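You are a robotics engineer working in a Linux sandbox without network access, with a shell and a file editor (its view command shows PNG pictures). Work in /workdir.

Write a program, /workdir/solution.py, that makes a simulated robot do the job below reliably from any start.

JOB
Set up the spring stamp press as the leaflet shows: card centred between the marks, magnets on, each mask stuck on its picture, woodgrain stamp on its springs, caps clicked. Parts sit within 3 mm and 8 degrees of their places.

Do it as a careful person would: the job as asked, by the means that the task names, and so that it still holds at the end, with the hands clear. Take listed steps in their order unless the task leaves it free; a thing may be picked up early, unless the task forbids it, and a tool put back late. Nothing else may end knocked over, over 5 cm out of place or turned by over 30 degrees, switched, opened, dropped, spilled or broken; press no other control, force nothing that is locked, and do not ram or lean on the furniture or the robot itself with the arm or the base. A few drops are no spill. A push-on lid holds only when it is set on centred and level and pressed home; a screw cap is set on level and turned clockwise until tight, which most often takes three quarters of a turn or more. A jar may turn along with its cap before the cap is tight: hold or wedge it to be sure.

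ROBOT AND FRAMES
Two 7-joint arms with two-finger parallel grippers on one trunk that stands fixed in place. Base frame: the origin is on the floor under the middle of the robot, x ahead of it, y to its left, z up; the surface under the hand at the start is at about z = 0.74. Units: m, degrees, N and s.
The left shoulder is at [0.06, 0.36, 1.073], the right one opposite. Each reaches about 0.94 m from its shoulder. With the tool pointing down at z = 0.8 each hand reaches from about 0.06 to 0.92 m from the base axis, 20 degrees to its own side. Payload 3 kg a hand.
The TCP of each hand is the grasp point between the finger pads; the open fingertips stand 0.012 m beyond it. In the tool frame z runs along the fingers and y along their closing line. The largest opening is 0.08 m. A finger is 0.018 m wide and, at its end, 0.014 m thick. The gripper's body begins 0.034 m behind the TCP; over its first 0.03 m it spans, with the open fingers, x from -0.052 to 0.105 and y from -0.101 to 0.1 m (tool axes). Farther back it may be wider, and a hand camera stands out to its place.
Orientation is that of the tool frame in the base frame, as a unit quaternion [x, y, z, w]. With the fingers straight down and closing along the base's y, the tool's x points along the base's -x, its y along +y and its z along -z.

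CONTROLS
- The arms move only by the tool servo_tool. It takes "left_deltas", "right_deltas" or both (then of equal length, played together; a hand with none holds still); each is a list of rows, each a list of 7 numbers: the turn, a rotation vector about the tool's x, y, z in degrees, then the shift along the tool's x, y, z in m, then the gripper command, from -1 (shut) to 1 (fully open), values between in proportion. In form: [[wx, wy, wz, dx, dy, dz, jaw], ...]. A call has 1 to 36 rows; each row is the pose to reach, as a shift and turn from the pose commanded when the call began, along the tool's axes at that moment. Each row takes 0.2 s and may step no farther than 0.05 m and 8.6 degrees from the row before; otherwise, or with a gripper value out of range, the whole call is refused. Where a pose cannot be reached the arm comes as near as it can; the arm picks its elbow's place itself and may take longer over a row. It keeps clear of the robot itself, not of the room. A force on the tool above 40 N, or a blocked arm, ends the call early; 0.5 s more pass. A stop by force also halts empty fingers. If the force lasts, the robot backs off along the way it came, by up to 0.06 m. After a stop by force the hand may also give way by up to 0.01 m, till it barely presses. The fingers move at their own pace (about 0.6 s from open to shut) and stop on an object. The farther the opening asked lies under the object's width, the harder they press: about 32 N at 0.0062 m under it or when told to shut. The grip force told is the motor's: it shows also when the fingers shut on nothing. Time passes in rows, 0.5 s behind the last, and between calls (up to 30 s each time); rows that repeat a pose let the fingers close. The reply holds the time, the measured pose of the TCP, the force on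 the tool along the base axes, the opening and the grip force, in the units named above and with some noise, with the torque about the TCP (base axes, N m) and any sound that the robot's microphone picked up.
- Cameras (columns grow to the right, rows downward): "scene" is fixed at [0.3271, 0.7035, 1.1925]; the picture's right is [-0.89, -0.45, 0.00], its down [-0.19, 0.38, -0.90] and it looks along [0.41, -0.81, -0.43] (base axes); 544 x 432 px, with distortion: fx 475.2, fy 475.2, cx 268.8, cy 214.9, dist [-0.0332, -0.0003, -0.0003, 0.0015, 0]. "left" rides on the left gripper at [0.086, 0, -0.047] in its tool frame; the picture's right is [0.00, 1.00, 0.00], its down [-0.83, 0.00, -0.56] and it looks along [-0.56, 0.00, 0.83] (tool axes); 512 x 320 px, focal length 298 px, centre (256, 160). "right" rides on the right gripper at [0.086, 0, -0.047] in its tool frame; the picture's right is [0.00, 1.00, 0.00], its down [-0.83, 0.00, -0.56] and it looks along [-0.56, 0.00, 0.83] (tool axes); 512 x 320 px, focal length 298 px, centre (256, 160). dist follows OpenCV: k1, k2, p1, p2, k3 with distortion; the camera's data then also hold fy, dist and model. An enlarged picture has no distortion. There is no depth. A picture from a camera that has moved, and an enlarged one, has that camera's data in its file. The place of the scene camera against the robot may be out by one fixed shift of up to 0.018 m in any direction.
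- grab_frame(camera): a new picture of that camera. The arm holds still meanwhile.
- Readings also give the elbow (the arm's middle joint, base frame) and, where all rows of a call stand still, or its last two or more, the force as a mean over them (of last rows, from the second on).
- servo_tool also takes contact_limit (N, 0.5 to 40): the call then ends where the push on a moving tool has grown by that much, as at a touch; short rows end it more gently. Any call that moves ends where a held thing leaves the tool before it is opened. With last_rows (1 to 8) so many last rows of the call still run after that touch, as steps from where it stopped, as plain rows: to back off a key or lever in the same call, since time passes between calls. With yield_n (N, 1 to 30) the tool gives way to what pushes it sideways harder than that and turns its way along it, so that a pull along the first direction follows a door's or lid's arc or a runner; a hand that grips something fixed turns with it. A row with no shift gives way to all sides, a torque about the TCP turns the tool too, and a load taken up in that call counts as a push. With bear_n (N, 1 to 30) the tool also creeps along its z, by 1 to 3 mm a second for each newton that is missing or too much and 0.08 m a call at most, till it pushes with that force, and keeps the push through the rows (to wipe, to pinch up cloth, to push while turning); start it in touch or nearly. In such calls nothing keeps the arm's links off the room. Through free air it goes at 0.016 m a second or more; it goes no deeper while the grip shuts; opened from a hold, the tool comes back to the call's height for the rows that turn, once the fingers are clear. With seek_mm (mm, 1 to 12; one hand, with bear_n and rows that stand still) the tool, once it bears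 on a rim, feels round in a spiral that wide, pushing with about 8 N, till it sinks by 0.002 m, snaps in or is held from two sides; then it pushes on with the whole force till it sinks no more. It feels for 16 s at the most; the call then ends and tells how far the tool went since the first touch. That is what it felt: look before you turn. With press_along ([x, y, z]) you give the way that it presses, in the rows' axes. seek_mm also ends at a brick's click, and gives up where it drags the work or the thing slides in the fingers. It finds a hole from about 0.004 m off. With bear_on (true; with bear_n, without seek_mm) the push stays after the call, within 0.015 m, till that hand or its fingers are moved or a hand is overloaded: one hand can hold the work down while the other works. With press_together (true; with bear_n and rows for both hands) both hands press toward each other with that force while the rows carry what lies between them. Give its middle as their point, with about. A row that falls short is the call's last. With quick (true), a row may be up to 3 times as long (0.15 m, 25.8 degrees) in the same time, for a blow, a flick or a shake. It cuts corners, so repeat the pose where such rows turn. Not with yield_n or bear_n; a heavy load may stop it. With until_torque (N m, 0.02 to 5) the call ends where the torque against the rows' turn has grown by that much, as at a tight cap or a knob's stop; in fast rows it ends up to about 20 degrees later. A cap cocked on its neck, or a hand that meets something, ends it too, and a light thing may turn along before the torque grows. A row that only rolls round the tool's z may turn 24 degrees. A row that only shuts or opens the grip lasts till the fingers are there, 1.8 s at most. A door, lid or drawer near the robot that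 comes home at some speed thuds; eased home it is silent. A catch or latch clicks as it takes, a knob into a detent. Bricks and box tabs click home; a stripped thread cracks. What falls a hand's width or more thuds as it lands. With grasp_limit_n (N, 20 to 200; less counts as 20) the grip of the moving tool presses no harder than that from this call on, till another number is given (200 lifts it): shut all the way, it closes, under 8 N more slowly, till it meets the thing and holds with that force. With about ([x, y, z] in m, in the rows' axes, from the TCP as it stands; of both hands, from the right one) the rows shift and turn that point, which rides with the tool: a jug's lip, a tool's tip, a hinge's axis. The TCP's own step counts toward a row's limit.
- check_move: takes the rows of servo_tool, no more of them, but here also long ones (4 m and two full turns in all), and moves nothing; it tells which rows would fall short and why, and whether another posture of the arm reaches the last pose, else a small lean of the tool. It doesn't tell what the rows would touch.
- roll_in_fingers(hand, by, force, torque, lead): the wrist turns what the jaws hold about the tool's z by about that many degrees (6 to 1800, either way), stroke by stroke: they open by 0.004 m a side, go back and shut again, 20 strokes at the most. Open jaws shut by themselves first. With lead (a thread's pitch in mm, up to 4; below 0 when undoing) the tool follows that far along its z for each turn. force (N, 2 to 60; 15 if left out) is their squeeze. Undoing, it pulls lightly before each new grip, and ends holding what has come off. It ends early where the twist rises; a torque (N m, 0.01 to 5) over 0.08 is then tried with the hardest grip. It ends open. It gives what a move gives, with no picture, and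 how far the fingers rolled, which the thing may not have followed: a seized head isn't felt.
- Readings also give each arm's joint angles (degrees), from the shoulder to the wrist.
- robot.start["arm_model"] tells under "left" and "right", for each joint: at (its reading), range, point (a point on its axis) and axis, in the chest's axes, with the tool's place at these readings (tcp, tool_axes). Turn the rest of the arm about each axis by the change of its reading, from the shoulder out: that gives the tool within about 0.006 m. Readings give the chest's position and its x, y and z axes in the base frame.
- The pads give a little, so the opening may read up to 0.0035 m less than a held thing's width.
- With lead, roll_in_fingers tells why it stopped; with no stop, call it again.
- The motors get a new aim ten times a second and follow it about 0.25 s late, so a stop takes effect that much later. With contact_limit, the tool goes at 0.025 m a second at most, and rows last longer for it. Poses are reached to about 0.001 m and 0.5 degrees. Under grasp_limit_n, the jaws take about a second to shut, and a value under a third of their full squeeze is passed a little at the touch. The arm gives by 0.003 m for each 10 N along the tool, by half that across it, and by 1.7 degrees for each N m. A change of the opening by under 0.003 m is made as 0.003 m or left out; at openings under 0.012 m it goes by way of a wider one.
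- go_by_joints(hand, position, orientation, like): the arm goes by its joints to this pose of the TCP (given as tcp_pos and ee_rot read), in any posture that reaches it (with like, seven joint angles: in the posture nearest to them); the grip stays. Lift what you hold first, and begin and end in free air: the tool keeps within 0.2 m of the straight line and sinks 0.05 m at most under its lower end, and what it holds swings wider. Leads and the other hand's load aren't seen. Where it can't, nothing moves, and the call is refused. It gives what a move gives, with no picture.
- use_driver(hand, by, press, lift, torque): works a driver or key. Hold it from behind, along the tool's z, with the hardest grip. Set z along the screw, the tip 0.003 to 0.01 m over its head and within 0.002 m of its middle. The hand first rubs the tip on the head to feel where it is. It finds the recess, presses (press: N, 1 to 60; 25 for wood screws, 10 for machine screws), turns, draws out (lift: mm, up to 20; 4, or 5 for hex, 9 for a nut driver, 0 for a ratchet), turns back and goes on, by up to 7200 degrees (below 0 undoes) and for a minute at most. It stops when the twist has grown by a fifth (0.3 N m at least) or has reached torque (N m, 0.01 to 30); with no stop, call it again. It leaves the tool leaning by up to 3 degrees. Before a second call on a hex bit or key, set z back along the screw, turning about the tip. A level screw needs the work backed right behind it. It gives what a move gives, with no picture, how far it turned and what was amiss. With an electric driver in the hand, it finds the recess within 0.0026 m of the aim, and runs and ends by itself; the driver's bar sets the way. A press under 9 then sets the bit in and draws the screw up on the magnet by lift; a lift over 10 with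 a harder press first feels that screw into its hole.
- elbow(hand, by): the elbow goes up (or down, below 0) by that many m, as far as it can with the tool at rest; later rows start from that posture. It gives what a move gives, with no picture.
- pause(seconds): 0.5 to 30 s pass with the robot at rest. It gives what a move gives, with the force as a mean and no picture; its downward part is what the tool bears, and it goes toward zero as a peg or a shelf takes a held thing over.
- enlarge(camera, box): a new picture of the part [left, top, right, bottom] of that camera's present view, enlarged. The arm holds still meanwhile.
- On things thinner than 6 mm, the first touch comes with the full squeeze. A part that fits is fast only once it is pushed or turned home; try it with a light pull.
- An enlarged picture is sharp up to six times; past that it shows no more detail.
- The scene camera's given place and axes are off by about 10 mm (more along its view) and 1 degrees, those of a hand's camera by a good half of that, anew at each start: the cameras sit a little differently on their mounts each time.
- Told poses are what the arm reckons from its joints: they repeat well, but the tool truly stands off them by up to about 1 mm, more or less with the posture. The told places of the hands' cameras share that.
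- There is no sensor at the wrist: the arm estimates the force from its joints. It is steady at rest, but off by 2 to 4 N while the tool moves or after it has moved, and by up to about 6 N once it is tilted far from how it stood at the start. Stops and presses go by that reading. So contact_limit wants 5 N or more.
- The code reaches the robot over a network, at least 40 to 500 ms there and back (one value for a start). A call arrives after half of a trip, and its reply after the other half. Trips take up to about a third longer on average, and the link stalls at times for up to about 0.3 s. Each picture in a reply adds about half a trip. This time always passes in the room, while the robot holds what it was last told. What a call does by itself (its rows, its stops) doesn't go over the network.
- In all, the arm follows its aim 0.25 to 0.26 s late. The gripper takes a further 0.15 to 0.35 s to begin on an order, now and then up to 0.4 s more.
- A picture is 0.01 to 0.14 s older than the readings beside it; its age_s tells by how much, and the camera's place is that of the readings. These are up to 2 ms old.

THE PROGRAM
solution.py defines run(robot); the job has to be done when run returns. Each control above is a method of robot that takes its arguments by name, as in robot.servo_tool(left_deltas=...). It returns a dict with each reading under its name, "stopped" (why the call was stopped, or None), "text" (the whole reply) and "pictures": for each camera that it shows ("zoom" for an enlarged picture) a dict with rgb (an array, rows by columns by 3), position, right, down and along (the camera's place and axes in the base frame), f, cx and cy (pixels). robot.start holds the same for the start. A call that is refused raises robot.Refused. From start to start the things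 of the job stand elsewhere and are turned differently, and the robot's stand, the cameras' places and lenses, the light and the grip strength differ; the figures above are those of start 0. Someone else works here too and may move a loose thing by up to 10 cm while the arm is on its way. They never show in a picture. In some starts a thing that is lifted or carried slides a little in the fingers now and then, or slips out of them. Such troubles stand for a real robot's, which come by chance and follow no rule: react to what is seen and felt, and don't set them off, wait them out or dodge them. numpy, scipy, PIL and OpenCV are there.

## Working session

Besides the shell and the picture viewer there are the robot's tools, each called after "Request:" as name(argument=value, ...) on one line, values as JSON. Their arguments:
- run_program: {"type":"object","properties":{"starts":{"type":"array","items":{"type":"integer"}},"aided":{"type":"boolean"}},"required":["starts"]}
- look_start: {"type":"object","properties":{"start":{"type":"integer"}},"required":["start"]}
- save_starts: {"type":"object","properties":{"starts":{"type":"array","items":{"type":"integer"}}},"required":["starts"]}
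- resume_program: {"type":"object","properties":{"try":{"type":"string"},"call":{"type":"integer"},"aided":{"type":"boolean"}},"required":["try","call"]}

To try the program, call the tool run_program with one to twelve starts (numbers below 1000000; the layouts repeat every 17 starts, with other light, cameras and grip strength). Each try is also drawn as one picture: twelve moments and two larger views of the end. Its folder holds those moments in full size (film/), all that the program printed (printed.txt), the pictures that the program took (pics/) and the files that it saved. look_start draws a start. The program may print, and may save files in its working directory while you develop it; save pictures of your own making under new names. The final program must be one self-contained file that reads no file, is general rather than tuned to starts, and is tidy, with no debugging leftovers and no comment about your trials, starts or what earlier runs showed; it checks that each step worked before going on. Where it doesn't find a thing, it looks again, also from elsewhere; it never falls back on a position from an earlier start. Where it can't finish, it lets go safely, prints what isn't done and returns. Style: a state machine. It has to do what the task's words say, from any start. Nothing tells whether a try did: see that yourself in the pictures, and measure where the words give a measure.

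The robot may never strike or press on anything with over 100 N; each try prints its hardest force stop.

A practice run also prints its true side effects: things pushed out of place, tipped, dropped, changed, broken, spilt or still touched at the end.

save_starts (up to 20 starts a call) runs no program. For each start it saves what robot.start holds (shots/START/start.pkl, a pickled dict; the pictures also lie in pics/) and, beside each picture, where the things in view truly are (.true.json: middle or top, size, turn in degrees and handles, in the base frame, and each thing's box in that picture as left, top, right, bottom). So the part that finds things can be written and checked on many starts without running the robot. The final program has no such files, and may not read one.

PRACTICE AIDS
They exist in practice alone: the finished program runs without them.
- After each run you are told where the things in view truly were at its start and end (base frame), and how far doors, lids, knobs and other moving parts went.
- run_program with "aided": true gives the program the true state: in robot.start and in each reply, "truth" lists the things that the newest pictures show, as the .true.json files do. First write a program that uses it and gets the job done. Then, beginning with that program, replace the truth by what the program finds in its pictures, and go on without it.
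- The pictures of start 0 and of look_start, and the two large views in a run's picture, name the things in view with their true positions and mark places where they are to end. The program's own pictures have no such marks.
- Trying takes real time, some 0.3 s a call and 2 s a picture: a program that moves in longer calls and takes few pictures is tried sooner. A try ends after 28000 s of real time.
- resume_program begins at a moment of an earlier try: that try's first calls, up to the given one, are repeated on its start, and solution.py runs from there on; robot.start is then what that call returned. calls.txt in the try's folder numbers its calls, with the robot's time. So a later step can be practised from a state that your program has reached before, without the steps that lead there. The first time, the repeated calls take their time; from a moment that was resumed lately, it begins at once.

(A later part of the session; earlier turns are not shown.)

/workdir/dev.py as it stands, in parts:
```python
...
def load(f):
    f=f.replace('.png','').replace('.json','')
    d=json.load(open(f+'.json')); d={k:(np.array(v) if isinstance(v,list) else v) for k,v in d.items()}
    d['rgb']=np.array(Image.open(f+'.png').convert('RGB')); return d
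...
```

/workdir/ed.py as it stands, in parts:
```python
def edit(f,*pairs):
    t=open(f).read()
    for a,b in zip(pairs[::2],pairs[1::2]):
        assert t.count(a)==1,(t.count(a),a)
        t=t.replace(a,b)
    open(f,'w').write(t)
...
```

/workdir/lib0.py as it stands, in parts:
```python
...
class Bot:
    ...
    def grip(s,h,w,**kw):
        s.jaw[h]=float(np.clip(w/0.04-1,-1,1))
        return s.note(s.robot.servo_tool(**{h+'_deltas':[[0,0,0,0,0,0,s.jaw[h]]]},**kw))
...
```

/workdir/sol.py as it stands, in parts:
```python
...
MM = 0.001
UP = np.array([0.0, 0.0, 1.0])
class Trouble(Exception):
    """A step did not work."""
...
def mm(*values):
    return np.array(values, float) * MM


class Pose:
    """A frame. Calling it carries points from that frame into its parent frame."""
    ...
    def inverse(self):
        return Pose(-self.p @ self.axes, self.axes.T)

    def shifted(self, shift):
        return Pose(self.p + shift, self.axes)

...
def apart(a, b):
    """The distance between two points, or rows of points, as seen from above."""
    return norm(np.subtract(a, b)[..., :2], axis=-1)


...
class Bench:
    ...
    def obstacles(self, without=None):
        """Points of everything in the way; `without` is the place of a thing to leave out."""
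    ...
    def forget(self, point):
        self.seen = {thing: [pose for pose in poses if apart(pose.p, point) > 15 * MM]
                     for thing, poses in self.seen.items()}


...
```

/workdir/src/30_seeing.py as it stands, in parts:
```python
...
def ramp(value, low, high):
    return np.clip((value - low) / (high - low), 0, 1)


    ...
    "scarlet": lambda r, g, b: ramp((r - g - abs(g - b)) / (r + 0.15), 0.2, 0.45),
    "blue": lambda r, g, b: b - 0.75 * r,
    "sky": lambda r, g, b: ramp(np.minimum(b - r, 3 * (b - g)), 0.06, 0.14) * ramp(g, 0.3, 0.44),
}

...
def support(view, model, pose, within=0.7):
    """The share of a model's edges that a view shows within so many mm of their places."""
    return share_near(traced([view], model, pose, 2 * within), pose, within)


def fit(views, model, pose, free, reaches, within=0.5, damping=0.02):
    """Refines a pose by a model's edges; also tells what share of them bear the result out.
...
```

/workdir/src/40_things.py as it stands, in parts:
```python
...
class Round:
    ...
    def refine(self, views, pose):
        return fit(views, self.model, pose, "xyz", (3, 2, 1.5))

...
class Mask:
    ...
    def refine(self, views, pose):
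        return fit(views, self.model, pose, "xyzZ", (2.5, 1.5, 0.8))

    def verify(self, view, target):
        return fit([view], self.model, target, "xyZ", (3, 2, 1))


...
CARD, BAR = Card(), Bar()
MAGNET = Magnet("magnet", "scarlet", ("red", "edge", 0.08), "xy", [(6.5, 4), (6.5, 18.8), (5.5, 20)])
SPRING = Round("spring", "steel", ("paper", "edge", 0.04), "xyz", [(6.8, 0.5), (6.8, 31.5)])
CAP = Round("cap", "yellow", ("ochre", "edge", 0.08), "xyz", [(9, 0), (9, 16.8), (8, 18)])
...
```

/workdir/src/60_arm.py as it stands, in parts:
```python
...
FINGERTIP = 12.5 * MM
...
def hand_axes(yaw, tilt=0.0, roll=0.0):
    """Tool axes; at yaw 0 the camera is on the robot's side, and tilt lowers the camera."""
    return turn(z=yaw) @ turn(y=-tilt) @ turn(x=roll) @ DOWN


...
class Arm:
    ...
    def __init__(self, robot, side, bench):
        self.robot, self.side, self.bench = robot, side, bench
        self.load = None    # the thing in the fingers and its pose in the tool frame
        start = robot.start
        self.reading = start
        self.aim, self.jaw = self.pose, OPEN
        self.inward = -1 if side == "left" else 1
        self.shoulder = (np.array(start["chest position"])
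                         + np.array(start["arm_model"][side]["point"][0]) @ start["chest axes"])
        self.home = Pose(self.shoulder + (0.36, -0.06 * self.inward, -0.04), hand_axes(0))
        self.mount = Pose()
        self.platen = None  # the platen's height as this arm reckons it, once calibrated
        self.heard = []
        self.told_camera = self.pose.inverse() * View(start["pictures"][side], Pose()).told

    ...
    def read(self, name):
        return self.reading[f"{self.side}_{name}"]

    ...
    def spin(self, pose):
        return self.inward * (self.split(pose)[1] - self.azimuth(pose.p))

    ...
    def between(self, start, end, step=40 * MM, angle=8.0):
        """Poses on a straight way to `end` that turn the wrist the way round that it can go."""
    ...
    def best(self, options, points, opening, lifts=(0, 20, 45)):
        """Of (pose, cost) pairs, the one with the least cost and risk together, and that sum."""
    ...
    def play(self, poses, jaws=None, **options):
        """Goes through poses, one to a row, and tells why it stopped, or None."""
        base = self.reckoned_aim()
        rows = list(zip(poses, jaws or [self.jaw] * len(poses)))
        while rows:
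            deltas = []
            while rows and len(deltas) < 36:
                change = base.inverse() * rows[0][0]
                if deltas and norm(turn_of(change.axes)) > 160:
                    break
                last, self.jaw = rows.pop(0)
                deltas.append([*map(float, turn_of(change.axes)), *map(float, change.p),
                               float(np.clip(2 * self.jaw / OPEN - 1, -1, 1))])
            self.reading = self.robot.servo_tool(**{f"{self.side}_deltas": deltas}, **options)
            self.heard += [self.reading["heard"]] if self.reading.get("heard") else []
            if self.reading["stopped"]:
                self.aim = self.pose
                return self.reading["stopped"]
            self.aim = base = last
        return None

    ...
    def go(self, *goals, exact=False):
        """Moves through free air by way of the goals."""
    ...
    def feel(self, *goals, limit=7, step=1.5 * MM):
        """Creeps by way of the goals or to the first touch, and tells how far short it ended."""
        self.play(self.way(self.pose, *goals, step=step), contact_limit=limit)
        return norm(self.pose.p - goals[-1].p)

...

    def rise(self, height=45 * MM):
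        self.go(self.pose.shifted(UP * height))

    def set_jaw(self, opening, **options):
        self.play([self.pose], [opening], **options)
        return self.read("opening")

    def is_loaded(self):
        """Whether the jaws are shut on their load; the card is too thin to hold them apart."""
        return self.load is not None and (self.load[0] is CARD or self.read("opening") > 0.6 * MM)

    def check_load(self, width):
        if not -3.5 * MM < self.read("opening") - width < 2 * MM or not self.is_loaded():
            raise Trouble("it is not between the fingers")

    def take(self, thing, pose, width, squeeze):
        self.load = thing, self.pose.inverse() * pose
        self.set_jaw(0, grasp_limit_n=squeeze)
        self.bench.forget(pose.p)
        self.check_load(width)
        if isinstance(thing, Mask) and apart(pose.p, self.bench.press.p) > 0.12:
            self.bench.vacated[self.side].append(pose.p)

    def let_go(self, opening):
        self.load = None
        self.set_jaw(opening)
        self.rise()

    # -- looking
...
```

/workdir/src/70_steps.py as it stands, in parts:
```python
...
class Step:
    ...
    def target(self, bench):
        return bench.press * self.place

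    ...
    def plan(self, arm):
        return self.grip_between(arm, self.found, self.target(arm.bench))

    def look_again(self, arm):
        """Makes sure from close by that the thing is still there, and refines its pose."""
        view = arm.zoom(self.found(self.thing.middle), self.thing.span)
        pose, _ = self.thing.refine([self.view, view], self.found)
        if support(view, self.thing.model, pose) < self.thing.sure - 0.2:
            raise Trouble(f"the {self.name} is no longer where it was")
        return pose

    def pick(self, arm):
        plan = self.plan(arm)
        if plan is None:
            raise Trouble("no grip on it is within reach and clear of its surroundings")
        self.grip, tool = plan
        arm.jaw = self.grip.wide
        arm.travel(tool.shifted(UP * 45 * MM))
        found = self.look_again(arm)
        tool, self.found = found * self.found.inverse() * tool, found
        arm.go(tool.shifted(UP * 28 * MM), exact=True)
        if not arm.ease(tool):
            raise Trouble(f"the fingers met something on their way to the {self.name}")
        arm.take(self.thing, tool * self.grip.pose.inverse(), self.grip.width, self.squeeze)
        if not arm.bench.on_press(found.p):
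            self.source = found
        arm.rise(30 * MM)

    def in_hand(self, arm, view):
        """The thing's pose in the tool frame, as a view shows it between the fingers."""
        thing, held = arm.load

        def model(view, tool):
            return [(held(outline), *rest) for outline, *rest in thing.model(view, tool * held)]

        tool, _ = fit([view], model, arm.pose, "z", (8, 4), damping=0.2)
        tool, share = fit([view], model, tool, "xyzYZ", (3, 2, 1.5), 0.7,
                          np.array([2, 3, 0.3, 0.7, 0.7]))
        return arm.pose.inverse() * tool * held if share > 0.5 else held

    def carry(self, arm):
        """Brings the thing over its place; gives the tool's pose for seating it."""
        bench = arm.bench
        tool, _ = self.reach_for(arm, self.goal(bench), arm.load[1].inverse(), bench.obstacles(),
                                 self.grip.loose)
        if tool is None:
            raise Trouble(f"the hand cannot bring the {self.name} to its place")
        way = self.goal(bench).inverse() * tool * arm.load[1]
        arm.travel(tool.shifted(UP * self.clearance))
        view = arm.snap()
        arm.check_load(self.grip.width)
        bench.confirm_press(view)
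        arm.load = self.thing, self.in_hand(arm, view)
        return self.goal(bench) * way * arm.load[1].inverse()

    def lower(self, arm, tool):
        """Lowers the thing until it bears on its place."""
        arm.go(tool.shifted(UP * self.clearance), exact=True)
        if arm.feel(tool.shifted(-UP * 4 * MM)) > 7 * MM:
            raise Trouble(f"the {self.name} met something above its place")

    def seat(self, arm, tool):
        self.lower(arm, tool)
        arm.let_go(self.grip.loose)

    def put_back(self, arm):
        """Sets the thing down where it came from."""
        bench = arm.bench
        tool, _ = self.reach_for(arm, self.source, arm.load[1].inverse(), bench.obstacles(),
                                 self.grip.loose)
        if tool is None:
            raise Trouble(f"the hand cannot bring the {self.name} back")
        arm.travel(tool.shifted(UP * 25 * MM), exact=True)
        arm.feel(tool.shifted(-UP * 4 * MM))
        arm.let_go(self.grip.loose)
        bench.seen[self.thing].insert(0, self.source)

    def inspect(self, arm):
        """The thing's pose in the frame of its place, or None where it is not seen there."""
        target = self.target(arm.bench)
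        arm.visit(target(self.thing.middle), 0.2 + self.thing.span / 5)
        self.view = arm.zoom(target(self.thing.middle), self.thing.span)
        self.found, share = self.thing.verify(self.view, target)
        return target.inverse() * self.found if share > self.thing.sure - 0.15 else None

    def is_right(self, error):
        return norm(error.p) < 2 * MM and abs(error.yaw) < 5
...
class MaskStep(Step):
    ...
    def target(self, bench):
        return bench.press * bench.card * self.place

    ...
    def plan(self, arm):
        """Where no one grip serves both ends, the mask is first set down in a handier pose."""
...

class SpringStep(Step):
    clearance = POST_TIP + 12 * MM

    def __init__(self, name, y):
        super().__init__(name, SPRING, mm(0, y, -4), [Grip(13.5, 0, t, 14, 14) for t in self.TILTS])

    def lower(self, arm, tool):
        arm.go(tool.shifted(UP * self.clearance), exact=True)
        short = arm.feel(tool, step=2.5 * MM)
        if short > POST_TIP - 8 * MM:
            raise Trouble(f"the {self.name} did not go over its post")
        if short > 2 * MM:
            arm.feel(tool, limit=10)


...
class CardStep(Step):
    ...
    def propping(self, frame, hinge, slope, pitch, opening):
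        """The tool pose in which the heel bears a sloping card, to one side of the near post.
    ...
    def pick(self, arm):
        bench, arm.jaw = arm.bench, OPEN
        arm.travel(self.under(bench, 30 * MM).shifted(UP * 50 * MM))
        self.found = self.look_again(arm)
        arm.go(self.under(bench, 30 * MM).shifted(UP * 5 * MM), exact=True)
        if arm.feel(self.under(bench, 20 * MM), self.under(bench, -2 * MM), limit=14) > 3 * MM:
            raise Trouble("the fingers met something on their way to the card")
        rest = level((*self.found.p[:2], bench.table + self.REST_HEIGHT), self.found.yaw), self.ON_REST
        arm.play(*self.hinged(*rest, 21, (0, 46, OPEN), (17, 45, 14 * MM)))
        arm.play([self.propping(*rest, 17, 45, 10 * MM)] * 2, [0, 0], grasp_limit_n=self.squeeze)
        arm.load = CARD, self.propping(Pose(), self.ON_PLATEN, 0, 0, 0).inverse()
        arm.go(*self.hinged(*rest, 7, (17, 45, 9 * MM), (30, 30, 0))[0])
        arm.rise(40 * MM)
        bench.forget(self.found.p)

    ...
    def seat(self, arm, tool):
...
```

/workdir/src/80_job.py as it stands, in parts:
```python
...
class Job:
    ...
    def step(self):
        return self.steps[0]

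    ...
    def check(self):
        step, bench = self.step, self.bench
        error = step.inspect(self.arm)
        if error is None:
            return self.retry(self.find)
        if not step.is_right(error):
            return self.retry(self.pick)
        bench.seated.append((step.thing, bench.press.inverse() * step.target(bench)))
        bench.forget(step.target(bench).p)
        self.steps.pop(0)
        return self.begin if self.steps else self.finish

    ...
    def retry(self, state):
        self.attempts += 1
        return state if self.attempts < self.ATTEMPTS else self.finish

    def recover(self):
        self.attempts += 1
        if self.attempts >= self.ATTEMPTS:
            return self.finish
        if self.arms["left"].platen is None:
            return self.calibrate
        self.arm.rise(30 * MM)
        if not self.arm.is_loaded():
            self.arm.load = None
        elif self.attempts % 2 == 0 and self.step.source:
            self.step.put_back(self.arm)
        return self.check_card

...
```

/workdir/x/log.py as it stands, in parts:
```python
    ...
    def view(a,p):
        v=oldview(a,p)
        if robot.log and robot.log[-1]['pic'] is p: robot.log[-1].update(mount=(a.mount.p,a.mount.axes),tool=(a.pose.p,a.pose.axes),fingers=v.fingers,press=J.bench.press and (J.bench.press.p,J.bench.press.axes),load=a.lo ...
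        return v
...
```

```bash
cd /workdir; cat > /tmp/p1.py <<'P'
from ed import *
edit('src/30_seeing.py',
'''    "blue": lambda r, g, b: b - 0.75 * r,
''','''    "blue": lambda r, g, b: b - 0.75 * r,
    "azure": lambda r, g, b: ramp((b - r) / (b + 0.05), 0.12, 0.22),
''')
edit('src/40_things.py',
'''        return fit([view], self.model, target, "xyZ", (3, 2, 1))
''','''        """The picture on the card has the same outline, so the blue within it must show too."""
        pose, share = fit([view], self.model, target, "xyZ", (3, 2, 1))
        inner = np.r_[0.55 * self.outline, 0.8 * self.outline]
        return pose, min(share, view.plan("azure", pose, inner[:, None]).mean())
''',
'''("paper", "edge", 0.04), "xyz",''','''("paper", "edge", 0.04), "xy",''')
edit('src/60_arm.py',
'''        self.load = None    # the thing in the fingers and its pose in the tool frame
''','''        self.load = None    # the thing in the fingers and its pose in the tool frame
        self.width = 0.0    # how wide it is between them
''',
'''            while rows and len(deltas) < 36:''','''            while rows and len(deltas) < 24:''',
'''            if self.reading["stopped"]:
                self.aim = self.pose
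''','''            if self.reading["stopped"]:
                self.aim = self.pose
                if "left the tool" in self.reading["stopped"]:
                    self.load = None
''')
between('src/60_arm.py','    def is_loaded(self):','    def let_go(','''    def is_loaded(self):
        """Whether the jaws are shut on their load; a thin one does not hold them apart."""
        return self.load is not None and (self.width < 3 * MM or self.read("opening") > 0.6 * MM)

    def has_load(self):
        return self.is_loaded() and -3.5 * MM < self.read("opening") - self.width < 2 * MM

    def take(self, thing, pose, grip, squeeze):
        self.load, self.width = (thing, self.pose.inverse() * pose), grip.width
        self.set_jaw(0, grasp_limit_n=squeeze)
        self.bench.forget(pose.p)
        if not self.has_load():
            self.bench.seen[thing].insert(0, pose)
            self.let_go(grip.wide)
            raise Trouble(f"the fingers did not shut on the {thing.name}")
        if isinstance(thing, Mask) and apart(pose.p, self.bench.press.p) > 0.12:
            self.bench.vacated[self.side].append(pose.p)

''')
edit('src/60_arm.py','''    def rise(self, height=45 * MM):''','''    def refresh(self):
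        self.reading = self.robot.pause(seconds=0.5)

    def rise(self, height=45 * MM):''',
'''    def let_go(self, opening):
        self.load = None
        self.set_jaw(opening)
        self.rise()
''','''    def let_go(self, opening, lift=45 * MM):
        self.load = None
        self.set_jaw(opening)
        self.rise(lift)
''')
edit('src/70_steps.py',
'''        pose, _ = self.thing.refine([self.view, view], self.found)
        if support(view, self.thing.model, pose) < self.thing.sure - 0.2:
            raise Trouble(f"the {self.name} is no longer where it was")
        return pose
''','''        sight = (self.found.p - self.view.pose.p) / norm(self.found.p - self.view.pose.p)
        poses = [self.thing.refine([self.view, view], self.found.shifted(sight * depth * MM))
                 for depth in (0, -5, 5, -10, 10)]
        pose, _ = max(poses, key=lambda result: result[1])
        if support(view, self.thing.model, pose) < self.thing.sure - 0.2:
            raise Trouble(f"the {self.name} is no longer where it was")
        return pose
''',
'''self.grip.pose.inverse(), self.grip.width, self.squeeze)''','''self.grip.pose.inverse(), self.grip, self.squeeze)''',
'''        arm.check_load(self.grip.width)
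''','''        if not arm.has_load():
            raise Trouble(f"the {self.name} has shifted in the fingers or left them")
''',
'''        return target.inverse() * self.found if share > self.thing.sure - 0.15 else None
''','''        error = target.inverse() * self.found
        return error if share > self.thing.sure - 0.15 and norm(error.p) < 10 * MM else None
''',
'''        arm.load = CARD, self.propping(Pose(), self.ON_PLATEN, 0, 0, 0).inverse()
''','''        arm.load, arm.width = (CARD, self.propping(Pose(), self.ON_PLATEN, 0, 0, 0).inverse()), MM
''')
between('src/70_steps.py','''    def lower(self, arm, tool):
        """Sets the mask down and''','class SpringStep','''    def seat(self, arm, tool):
        """Sets the mask down and, on its picture, presses it on with about 10 N."""
        self.lower(arm, tool)
        if not self.layover:
            arm.play([arm.pose.shifted(-UP * z * MM) for z in (2, 4, 5, 5, 5, 5, 2, 0.5)])
        arm.let_go(self.grip.loose, 22 * MM)
        if not self.layover:
            self.pat(arm)

    def pat(self, arm):
        """Beds the freed mask down by a light push of the shut fingertips on top of its tab."""
        top, options = self.target(arm.bench) * Pose(mm(0, 0, 16.4)), []
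        ways = [*itertools.product(range(0, 360, 30), [0]), *itertools.product((0, 180), self.TILTS)]
        for yaw, tilt in ways:
            tip = Pose(mm(9 * np.sign(tilt), 3, 0) + (0, 0, FINGERTIP))
            tool = top * Pose(axes=hand_axes(yaw, tilt)) * tip.inverse()
            options.append((tool, abs(tilt) / 10 + abs(arm.spin(tool) - arm.spin(arm.pose)) / 90))
        tool, _ = arm.best(options, arm.bench.obstacles(), 0)
        if tool:
            arm.jaw = 0
            arm.go(tool.shifted(UP * 10 * MM), tool.shifted(UP * 4 * MM))
            arm.play([tool.shifted(UP * z * MM) for z in (1, -1, -3, -3, -3, -3, -1, 1, 4, 15)])


''')
edit('src/70_steps.py','''        tool, _ = fit([view], model, arm.pose, "z", (8, 4), damping=0.2)
        tool, share = fit([view], model, tool, "xyzYZ", (3, 2, 1.5), 0.7,
                          np.array([2, 3, 0.3, 0.7, 0.7]))
''','''        tool, _ = fit([view], model, arm.pose, "z", (8, 4), damping=0.2)
        tool, share = fit([view], model, tool, "xyzYZ", (3, 2, 1.5), 0.7,
                          np.array([2, 3, 0.3, 0.7, 0.7]))
''',
'''    def lower(self, arm, tool):
        arm.go(tool.shifted(UP * self.clearance), exact=True)
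        short = arm.feel(tool, step=2.5 * MM)
''','''    def in_hand(self, arm, view):
        """Too little of the spring shows between the fingers, and its post will centre it."""
        return arm.load[1]

    def lower(self, arm, tool):
        arm.go(tool.shifted(UP * self.clearance), exact=True)
        short = arm.feel(tool, step=2.5 * MM)
''')
edit('src/80_job.py',
'''        if error is None:
            return self.retry(self.find)
''','''        if error is None:
            bench.seen.setdefault(step.thing, []).insert(0, step.target(bench))
            return self.retry(self.find)
''',
'''        self.arm.rise(30 * MM)
        if not self.arm.is_loaded():''','''        self.arm.refresh()
        self.arm.rise(30 * MM)
        if not self.arm.is_loaded():''')
P
python3 /tmp/p1.py 2>&1 || PYTHONPATH=. python3 /tmp/p1.py; cat > x/nomask.py <<'P'
_leaflet=leaflet
def leaflet(): return [s for s in _leaflet() if not isinstance(s,MaskStep)]
GUARD=1300
P
./build x/dev.py x/log.py x/nomask.py
```

```text
(no output)
```

Request:
run_program(starts=[0,2,3,5,8,9], aided=true)

```text
start 0: the program ran to its end; ended at 508 s after 311 calls; force stops 0; side effects: none; picture: runs/039_start0/film.png
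truly, at the start (base frame, m): spring stamp press middle [0.661, 0.039, 0.773], turned -93.0 degrees; stamped card panel middle [0.648, 0.239, 0.764], turned -120.0 degrees; blue maple mask middle [0.852, 0.18, 0.755], turned -123.0 degrees; blue birch mask middle [0.841, 0.291, 0.756], turned -57.0 degrees; blue beech mask middle [0.842, 0.243, 0.756], turned -72.0 degrees; blue large acorn mask middle [0.786, 0.263, 0.756], turned -97.0 degrees; blue small acorn mask middle [0.793, 0.204, 0.756], turned -72.0 degrees; woodgrain stamp bar middle [0.739, -0.128, 0.776], turned -84.0 degrees; coil spring middle [0.726, -0.242, 0.764], turned -68.0 degrees; red knob magnet middle [0.624, -0.283, 0.758], turned -68.0 degrees; coil spring middle [0.746, -0.293, 0.764], turned -68.0 degrees; red knob magnet middle [0.644, -0.333, 0.758], turned -68.0 degrees; yellow post cap middle [0.675, -0.262, 0.757], turned -68.0 degrees; yellow post cap middle [0.695, -0.313, 0.757], turned -68.0 degrees; acorn cut-out middle [0.705, 0.392, 0.769], turned -90.0 degrees; green beech leaf cut-out middle [0.775, 0.392, 0.787], turned -90.0 degrees
truly, at the end (base frame, m): spring stamp press middle [0.659, 0.038, 0.773], turned -93.0 degrees; stamped card panel middle [0.659, 0.039, 0.756], turned -93.0 degrees; blue maple mask middle [0.852, 0.18, 0.755], turned -123.0 degrees; blue birch mask middle [0.841, 0.291, 0.756], turned -57.0 degrees; blue beech mask middle [0.842, 0.243, 0.756], turned -72.0 degrees; blue large acorn mask middle [0.786, 0.263, 0.756], turned -97.0 degrees; blue small acorn mask middle [0.793, 0.204, 0.756], turned -72.0 degrees; woodgrain stamp bar middle [0.659, 0.037, 0.8], turned -93.0 degrees; coil spring middle [0.758, 0.032, 0.768], turned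 -102.0 degrees; red knob magnet middle [0.714, 0.077, 0.767], turned 19.0 degrees; coil spring middle [0.558, 0.043, 0.768], turned -42.0 degrees; red knob magnet middle [0.601, -0.001, 0.767], turned -71.0 degrees; yellow post cap middle [0.559, 0.043, 0.802], turned -11.0 degrees; yellow post cap middle [0.758, 0.033, 0.802], turned 19.0 degrees; acorn cut-out middle [0.635, 0.468, 0.769], turned -90.0 degrees; toadstool cut-out middle [0.705, 0.468, 0.771], turned -90.0 degrees

start 2: the program ran to its end; ended at 174 s after 86 calls; force stops 0; side effects: none; picture: runs/039_start2/film.png
truly, at the start (base frame, m): spring stamp press middle [0.705, -0.005, 0.773], turned -92.0 degrees; stamped card panel middle [0.591, 0.162, 0.764], turned -98.0 degrees; blue maple mask middle [0.826, 0.15, 0.756], turned -106.0 degrees; blue birch mask middle [0.823, 0.246, 0.756], turned -61.0 degrees; blue beech mask middle [0.821, 0.198, 0.756], turned -76.0 degrees; blue large acorn mask middle [0.767, 0.222, 0.756], turned -101.0 degrees; blue small acorn mask middle [0.769, 0.162, 0.756], turned -76.0 degrees; woodgrain stamp bar middle [0.548, -0.281, 0.759], turned 4.0 degrees; coil spring middle [0.817, -0.294, 0.764], turned -82.0 degrees; red knob magnet middle [0.708, -0.31, 0.758], turned -82.0 degrees; coil spring middle [0.837, -0.35, 0.764], turned 156.0 degrees; red knob magnet middle [0.716, -0.364, 0.758], turned -82.0 degrees; yellow post cap middle [0.744, -0.304, 0.757], turned -159.0 degrees; yellow post cap middle [0.771, -0.355, 0.757], turned -82.0 degrees; peg board middle [0.767, -0.329, 0.75], turned -82.0 degrees; stamp rest middle [0.71, -0.18, 0.75], turned -90.0 degrees
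truly, at the end (base frame, m): spring stamp press middle [0.705, -0.005, 0.773], turned -92.0 degrees; stamped card panel middle [0.591, 0.162, 0.764], turned -98.0 degrees; blue maple mask middle [0.826, 0.15, 0.756], turned -106.0 degrees; blue birch mask middle [0.823, 0.246, 0.756], turned -61.0 degrees; blue beech mask middle [0.821, 0.198, 0.756], turned -76.0 degrees; blue large acorn mask middle [0.767, 0.222, 0.756], turned -101.0 degrees; blue small acorn mask middle [0.769, 0.162, 0.756], turned -76.0 degrees; woodgrain stamp bar middle [0.548, -0.281, 0.759], turned 4.0 degrees; coil spring middle [0.817, -0.294, 0.764], turned -82.0 degrees; red knob magnet middle [0.708, -0.31, 0.758], turned -82.0 degrees; coil spring middle [0.837, -0.35, 0.764], turned 156.0 degrees; red knob magnet middle [0.716, -0.364, 0.758], turned -82.0 degrees; yellow post cap middle [0.744, -0.304, 0.757], turned -159.0 degrees; yellow post cap middle [0.771, -0.355, 0.757], turned -82.0 degrees; acorn cut-out middle [0.635, 0.418, 0.769], turned -90.0 degrees; toadstool cut-out middle [0.705, 0.418, 0.771], turned -90.0 degrees
card: the card is no longer where it was
card: the card is no longer where it was
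card: the card is no longer where it was
Not done: card, far magnet, near magnet, far spring, near spring, stamp bar, far cap, near cap

start 3: the program ran to its end; ended at 432 s after 193 calls; force stops 0; side effects: none; picture: runs/039_start3/film.png
truly, at the start (base frame, m): spring stamp press middle [0.66, 0.022, 0.773], turned -96.0 degrees; stamped card panel middle [0.583, 0.214, 0.764], turned -67.0 degrees; blue maple mask middle [0.823, 0.18, 0.756], turned -115.0 degrees; blue birch mask middle [0.834, 0.275, 0.756], turned -70.0 degrees; blue beech mask middle [0.824, 0.228, 0.756], turned -85.0 degrees; blue large acorn mask middle [0.774, 0.26, 0.756], turned -110.0 degrees; blue small acorn mask middle [0.768, 0.2, 0.756], turned -85.0 degrees; woodgrain stamp bar middle [0.697, -0.134, 0.776], turned -91.0 degrees; coil spring middle [0.793, -0.284, 0.764], turned -95.0 degrees; red knob magnet middle [0.719, -0.221, 0.758], turned -123.0 degrees; coil spring middle [0.782, -0.327, 0.764], turned -123.0 degrees; red knob magnet middle [0.69, -0.267, 0.758], turned -123.0 degrees; yellow post cap middle [0.765, -0.252, 0.757], turned -123.0 degrees; yellow post cap middle [0.717, -0.295, 0.757], turned -122.0 degrees; stamp rest middle [0.697, -0.134, 0.75], turned -91.0 degrees; peg board middle [0.751, -0.274, 0.75], turned -123.0 degrees
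truly, at the end (base frame, m): spring stamp press middle [0.651, -0.113, 0.773], turned -92.0 degrees; stamped card panel middle [0.673, 0.212, 0.764], turned -116.0 degrees; blue maple mask middle [0.823, 0.18, 0.756], turned -115.0 degrees; blue birch mask middle [0.834, 0.275, 0.756], turned -70.0 degrees; blue beech mask middle [0.824, 0.228, 0.756], turned -85.0 degrees; blue large acorn mask middle [0.774, 0.26, 0.756], turned -110.0 degrees; blue small acorn mask middle [0.768, 0.2, 0.756], turned -85.0 degrees; woodgrain stamp bar middle [0.687, -0.235, 0.776], turned -94.0 degrees; coil spring middle [0.8, -0.322, 0.764], turned -70.0 degrees; red knob magnet middle [0.709, -0.292, 0.758], turned -100.0 degrees; coil spring middle [0.808, -0.365, 0.764], turned -98.0 degrees; red knob magnet middle [0.699, -0.345, 0.758], turned -100.0 degrees; yellow post cap middle [0.762, -0.303, 0.757], turned -99.0 degrees; yellow post cap middle [0.735, -0.362, 0.757], turned -98.0 degrees; acorn cut-out middle [0.705, 0.392, 0.769], turned -90.0 degrees; small slotted holder middle [0.705, 0.432, 0.747], turned -90.0 degrees
card: it is nowhere to be seen
card: it is nowhere to be seen
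Not done: card, far magnet, near magnet, far spring, near spring, stamp bar, far cap, near cap

start 5: the program ran to its end; ended at 432 s after 279 calls; force stops 4, the hardest at 44 N; side effects: none; picture: runs/039_start5/film.png
truly, at the start (base frame, m): spring stamp press middle [0.666, 0.047, 0.773], turned -88.0 degrees; stamped card panel middle [0.62, 0.276, 0.764], turned -84.0 degrees; blue maple mask middle [0.804, 0.21, 0.756], turned -100.0 degrees; blue birch mask middle [0.792, 0.305, 0.756], turned -55.0 degrees; blue beech mask middle [0.794, 0.257, 0.756], turned -70.0 degrees; blue large acorn mask middle [0.738, 0.276, 0.756], turned -95.0 degrees; blue small acorn mask middle [0.746, 0.216, 0.756], turned -70.0 degrees; woodgrain stamp bar middle [0.692, -0.121, 0.776], turned -82.0 degrees; coil spring middle [0.728, -0.284, 0.764], turned -121.0 degrees; red knob magnet middle [0.634, -0.227, 0.758], turned -121.0 degrees; coil spring middle [0.7, -0.331, 0.764], turned -121.0 degrees; red knob magnet middle [0.606, -0.274, 0.758], turned -121.0 degrees; yellow post cap middle [0.681, -0.256, 0.757], turned -121.0 degrees; yellow post cap middle [0.648, -0.317, 0.757], turned -19.0 degrees; acorn cut-out middle [0.655, 0.392, 0.769], turned -90.0 degrees; acorn cut-out middle [0.585, 0.468, 0.769], turned -90.0 degrees
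truly, at the end (base frame, m): spring stamp press middle [0.666, 0.047, 0.773], turned -88.0 degrees; stamped card panel middle [0.667, 0.047, 0.756], turned -88.0 degrees; blue maple mask middle [0.804, 0.21, 0.756], turned -100.0 degrees; blue birch mask middle [0.792, 0.305, 0.756], turned -55.0 degrees; blue beech mask middle [0.794, 0.257, 0.756], turned -70.0 degrees; blue large acorn mask middle [0.738, 0.276, 0.756], turned -95.0 degrees; blue small acorn mask middle [0.746, 0.216, 0.756], turned -70.0 degrees; woodgrain stamp bar middle [0.692, -0.121, 0.776], turned -82.0 degrees; coil spring middle [0.767, 0.049, 0.768], turned -104.0 degrees; red knob magnet middle [0.613, 0.003, 0.767], turned -134.0 degrees; coil spring middle [0.566, 0.044, 0.768], turned -89.0 degrees; red knob magnet middle [0.72, 0.09, 0.767], turned -119.0 degrees; yellow post cap middle [0.681, -0.256, 0.757], turned -121.0 degrees; yellow post cap middle [0.648, -0.317, 0.757], turned -19.0 degrees; toadstool cut-out middle [0.655, 0.468, 0.771], turned -90.0 degrees; acorn cut-out middle [0.655, 0.392, 0.769], turned -90.0 degrees
card: the left arm was stopped: stopped in row 3 (left hand): the force on the tool passed its limit at 40 N (the readings are from after the stop); the commanded pose is now the measured one
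stamp bar: the right arm was stopped: stopped in row 15 (right hand): the force on the tool passed its limit at 44 N (the readings are from after the stop); the commanded pose is now the measured one
stamp bar: the right arm was stopped: stopped in row 15 (right hand): the force on the tool passed its limit at 40 N (the readings are from after the stop); the commanded pose is now the measured one
stamp bar: the right arm was stopped: stopped in row 15 (right hand): the force on the tool passed its limit at 40 N (the readings are from after the stop); the commanded pose is now the measured one
Not done: stamp bar, far cap, near cap

start 8: the program ran to its end; ended at 195 s after 114 calls; force stops 2, the hardest at 40 N; side effects: none; picture: runs/039_start8/film.png
truly, at the start (base frame, m): spring stamp press middle [0.753, 0.024, 0.773], turned -91.0 degrees; stamped card panel middle [0.668, 0.23, 0.764], turned -98.0 degrees; blue maple mask middle [0.827, 0.202, 0.756], turned -116.0 degrees; blue birch mask middle [0.842, 0.313, 0.755], turned -99.0 degrees; blue beech mask middle [0.83, 0.25, 0.756], turned -86.0 degrees; blue large acorn mask middle [0.781, 0.284, 0.756], turned -111.0 degrees; blue small acorn mask middle [0.773, 0.224, 0.756], turned -86.0 degrees; woodgrain stamp bar middle [0.738, -0.132, 0.776], turned -83.0 degrees; coil spring middle [0.808, -0.251, 0.764], turned -65.0 degrees; red knob magnet middle [0.708, -0.297, 0.758], turned -65.0 degrees; coil spring middle [0.841, -0.311, 0.764], turned 79.0 degrees; red knob magnet middle [0.73, -0.346, 0.758], turned -65.0 degrees; yellow post cap middle [0.758, -0.274, 0.757], turned -65.0 degrees; yellow post cap middle [0.78, -0.323, 0.757], turned -65.0 degrees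; acorn cut-out middle [0.705, 0.392, 0.769], turned -90.0 degrees; green beech leaf cut-out middle [0.775, 0.392, 0.787], turned -90.0 degrees
truly, at the end (base frame, m): spring stamp press middle [0.714, 0.026, 0.773], turned -90.0 degrees; stamped card panel middle [0.721, 0.025, 0.756], turned -86.0 degrees; blue maple mask middle [0.827, 0.202, 0.756], turned -116.0 degrees; blue birch mask middle [0.842, 0.313, 0.755], turned -99.0 degrees; blue beech mask middle [0.83, 0.25, 0.756], turned -86.0 degrees; blue large acorn mask middle [0.781, 0.284, 0.756], turned -111.0 degrees; blue small acorn mask middle [0.773, 0.224, 0.756], turned -86.0 degrees; woodgrain stamp bar middle [0.738, -0.132, 0.776], turned -83.0 degrees; coil spring middle [0.808, -0.251, 0.764], turned -65.0 degrees; red knob magnet middle [0.708, -0.297, 0.758], turned -65.0 degrees; coil spring middle [0.841, -0.311, 0.764], turned 79.0 degrees; red knob magnet middle [0.73, -0.346, 0.758], turned -65.0 degrees; yellow post cap middle [0.758, -0.274, 0.757], turned -65.0 degrees; yellow post cap middle [0.78, -0.323, 0.757], turned -65.0 degrees; acorn cut-out middle [0.635, 0.468, 0.769], turned -90.0 degrees; toadstool cut-out middle [0.705, 0.468, 0.771], turned -90.0 degrees
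card: the left arm was stopped: stopped in row 3 (left hand): the force on the tool passed its limit at 40 N (the readings are from after the stop); the commanded pose is now the measured one
card: the left arm fell short
card: the left arm was stopped: stopped in row 3 (left hand): the force on the tool passed its limit at 40 N (the readings are from after the stop); the commanded pose is now the measured one
Not done: card, far magnet, near magnet, far spring, near spring, stamp bar, far cap, near cap

start 9: the program ran to its end; ended at 585 s after 382 calls; force stops 0; side effects: none; picture: runs/039_start9/film.png
truly, at the start (base frame, m): spring stamp press middle [0.716, -0.116, 0.773], turned -89.0 degrees; blue maple mask middle [0.83, 0.058, 0.756], turned -114.0 degrees; blue birch mask middle [0.846, 0.166, 0.755], turned 11.0 degrees; blue beech mask middle [0.831, 0.106, 0.756], turned -84.0 degrees; blue large acorn mask middle [0.781, 0.138, 0.756], turned -109.0 degrees; blue small acorn mask middle [0.775, 0.078, 0.756], turned -84.0 degrees; woodgrain stamp bar middle [0.841, -0.337, 0.76], turned -19.0 degrees; coil spring middle [0.712, -0.4, 0.764], turned -102.0 degrees; red knob magnet middle [0.605, -0.363, 0.758], turned 27.0 degrees; coil spring middle [0.7, -0.453, 0.764], turned -102.0 degrees; red knob magnet middle [0.593, -0.43, 0.758], turned -102.0 degrees; yellow post cap middle [0.644, -0.371, 0.757], turned -95.0 degrees; yellow post cap middle [0.647, -0.442, 0.757], turned -102.0 degrees; red maple leaf cut-out middle [0.615, 0.715, 0.784], turned -90.0 degrees; peg board middle [0.652, -0.415, 0.75], turned -102.0 degrees; stamp rest middle [0.71, -0.28, 0.75], turned -90.0 degrees
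truly, at the end (base frame, m): spring stamp press middle [0.676, -0.114, 0.773], turned -88.0 degrees; stamped card panel middle [0.676, -0.113, 0.756], turned -88.0 degrees; blue maple mask middle [0.83, 0.058, 0.756], turned -114.0 degrees; blue birch mask middle [0.846, 0.166, 0.755], turned 11.0 degrees; blue beech mask middle [0.831, 0.106, 0.756], turned -84.0 degrees; blue large acorn mask middle [0.781, 0.138, 0.756], turned -109.0 degrees; woodgrain stamp bar middle [0.676, -0.113, 0.8], turned -88.0 degrees; coil spring middle [0.576, -0.117, 0.768], turned -70.0 degrees; red knob magnet middle [0.622, -0.158, 0.767], turned 28.0 degrees; coil spring middle [0.776, -0.11, 0.768], turned -84.0 degrees; yellow post cap middle [0.776, -0.11, 0.802], turned -18.0 degrees; yellow post cap middle [0.75, -0.207, 0.749], turned 77.0 degrees; peg board middle [0.652, -0.415, 0.75], turned -102.0 degrees; green slotted plinth middle [0.68, 0.5, 0.747], turned -90.0 degrees; toadstool cut-out middle [0.705, 0.318, 0.771], turned -90.0 degrees; small slotted holder middle [0.705, 0.282, 0.747], turned -90.0 degrees
far cap: the right arm was stopped: stopped in row 13 (right hand): the held thing left the tool; the commanded pose is now the measured one
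near cap: it is nowhere to be seen
near cap: the near cap is no longer where it was
near cap: the near cap is no longer where it was
Not done: near cap
```

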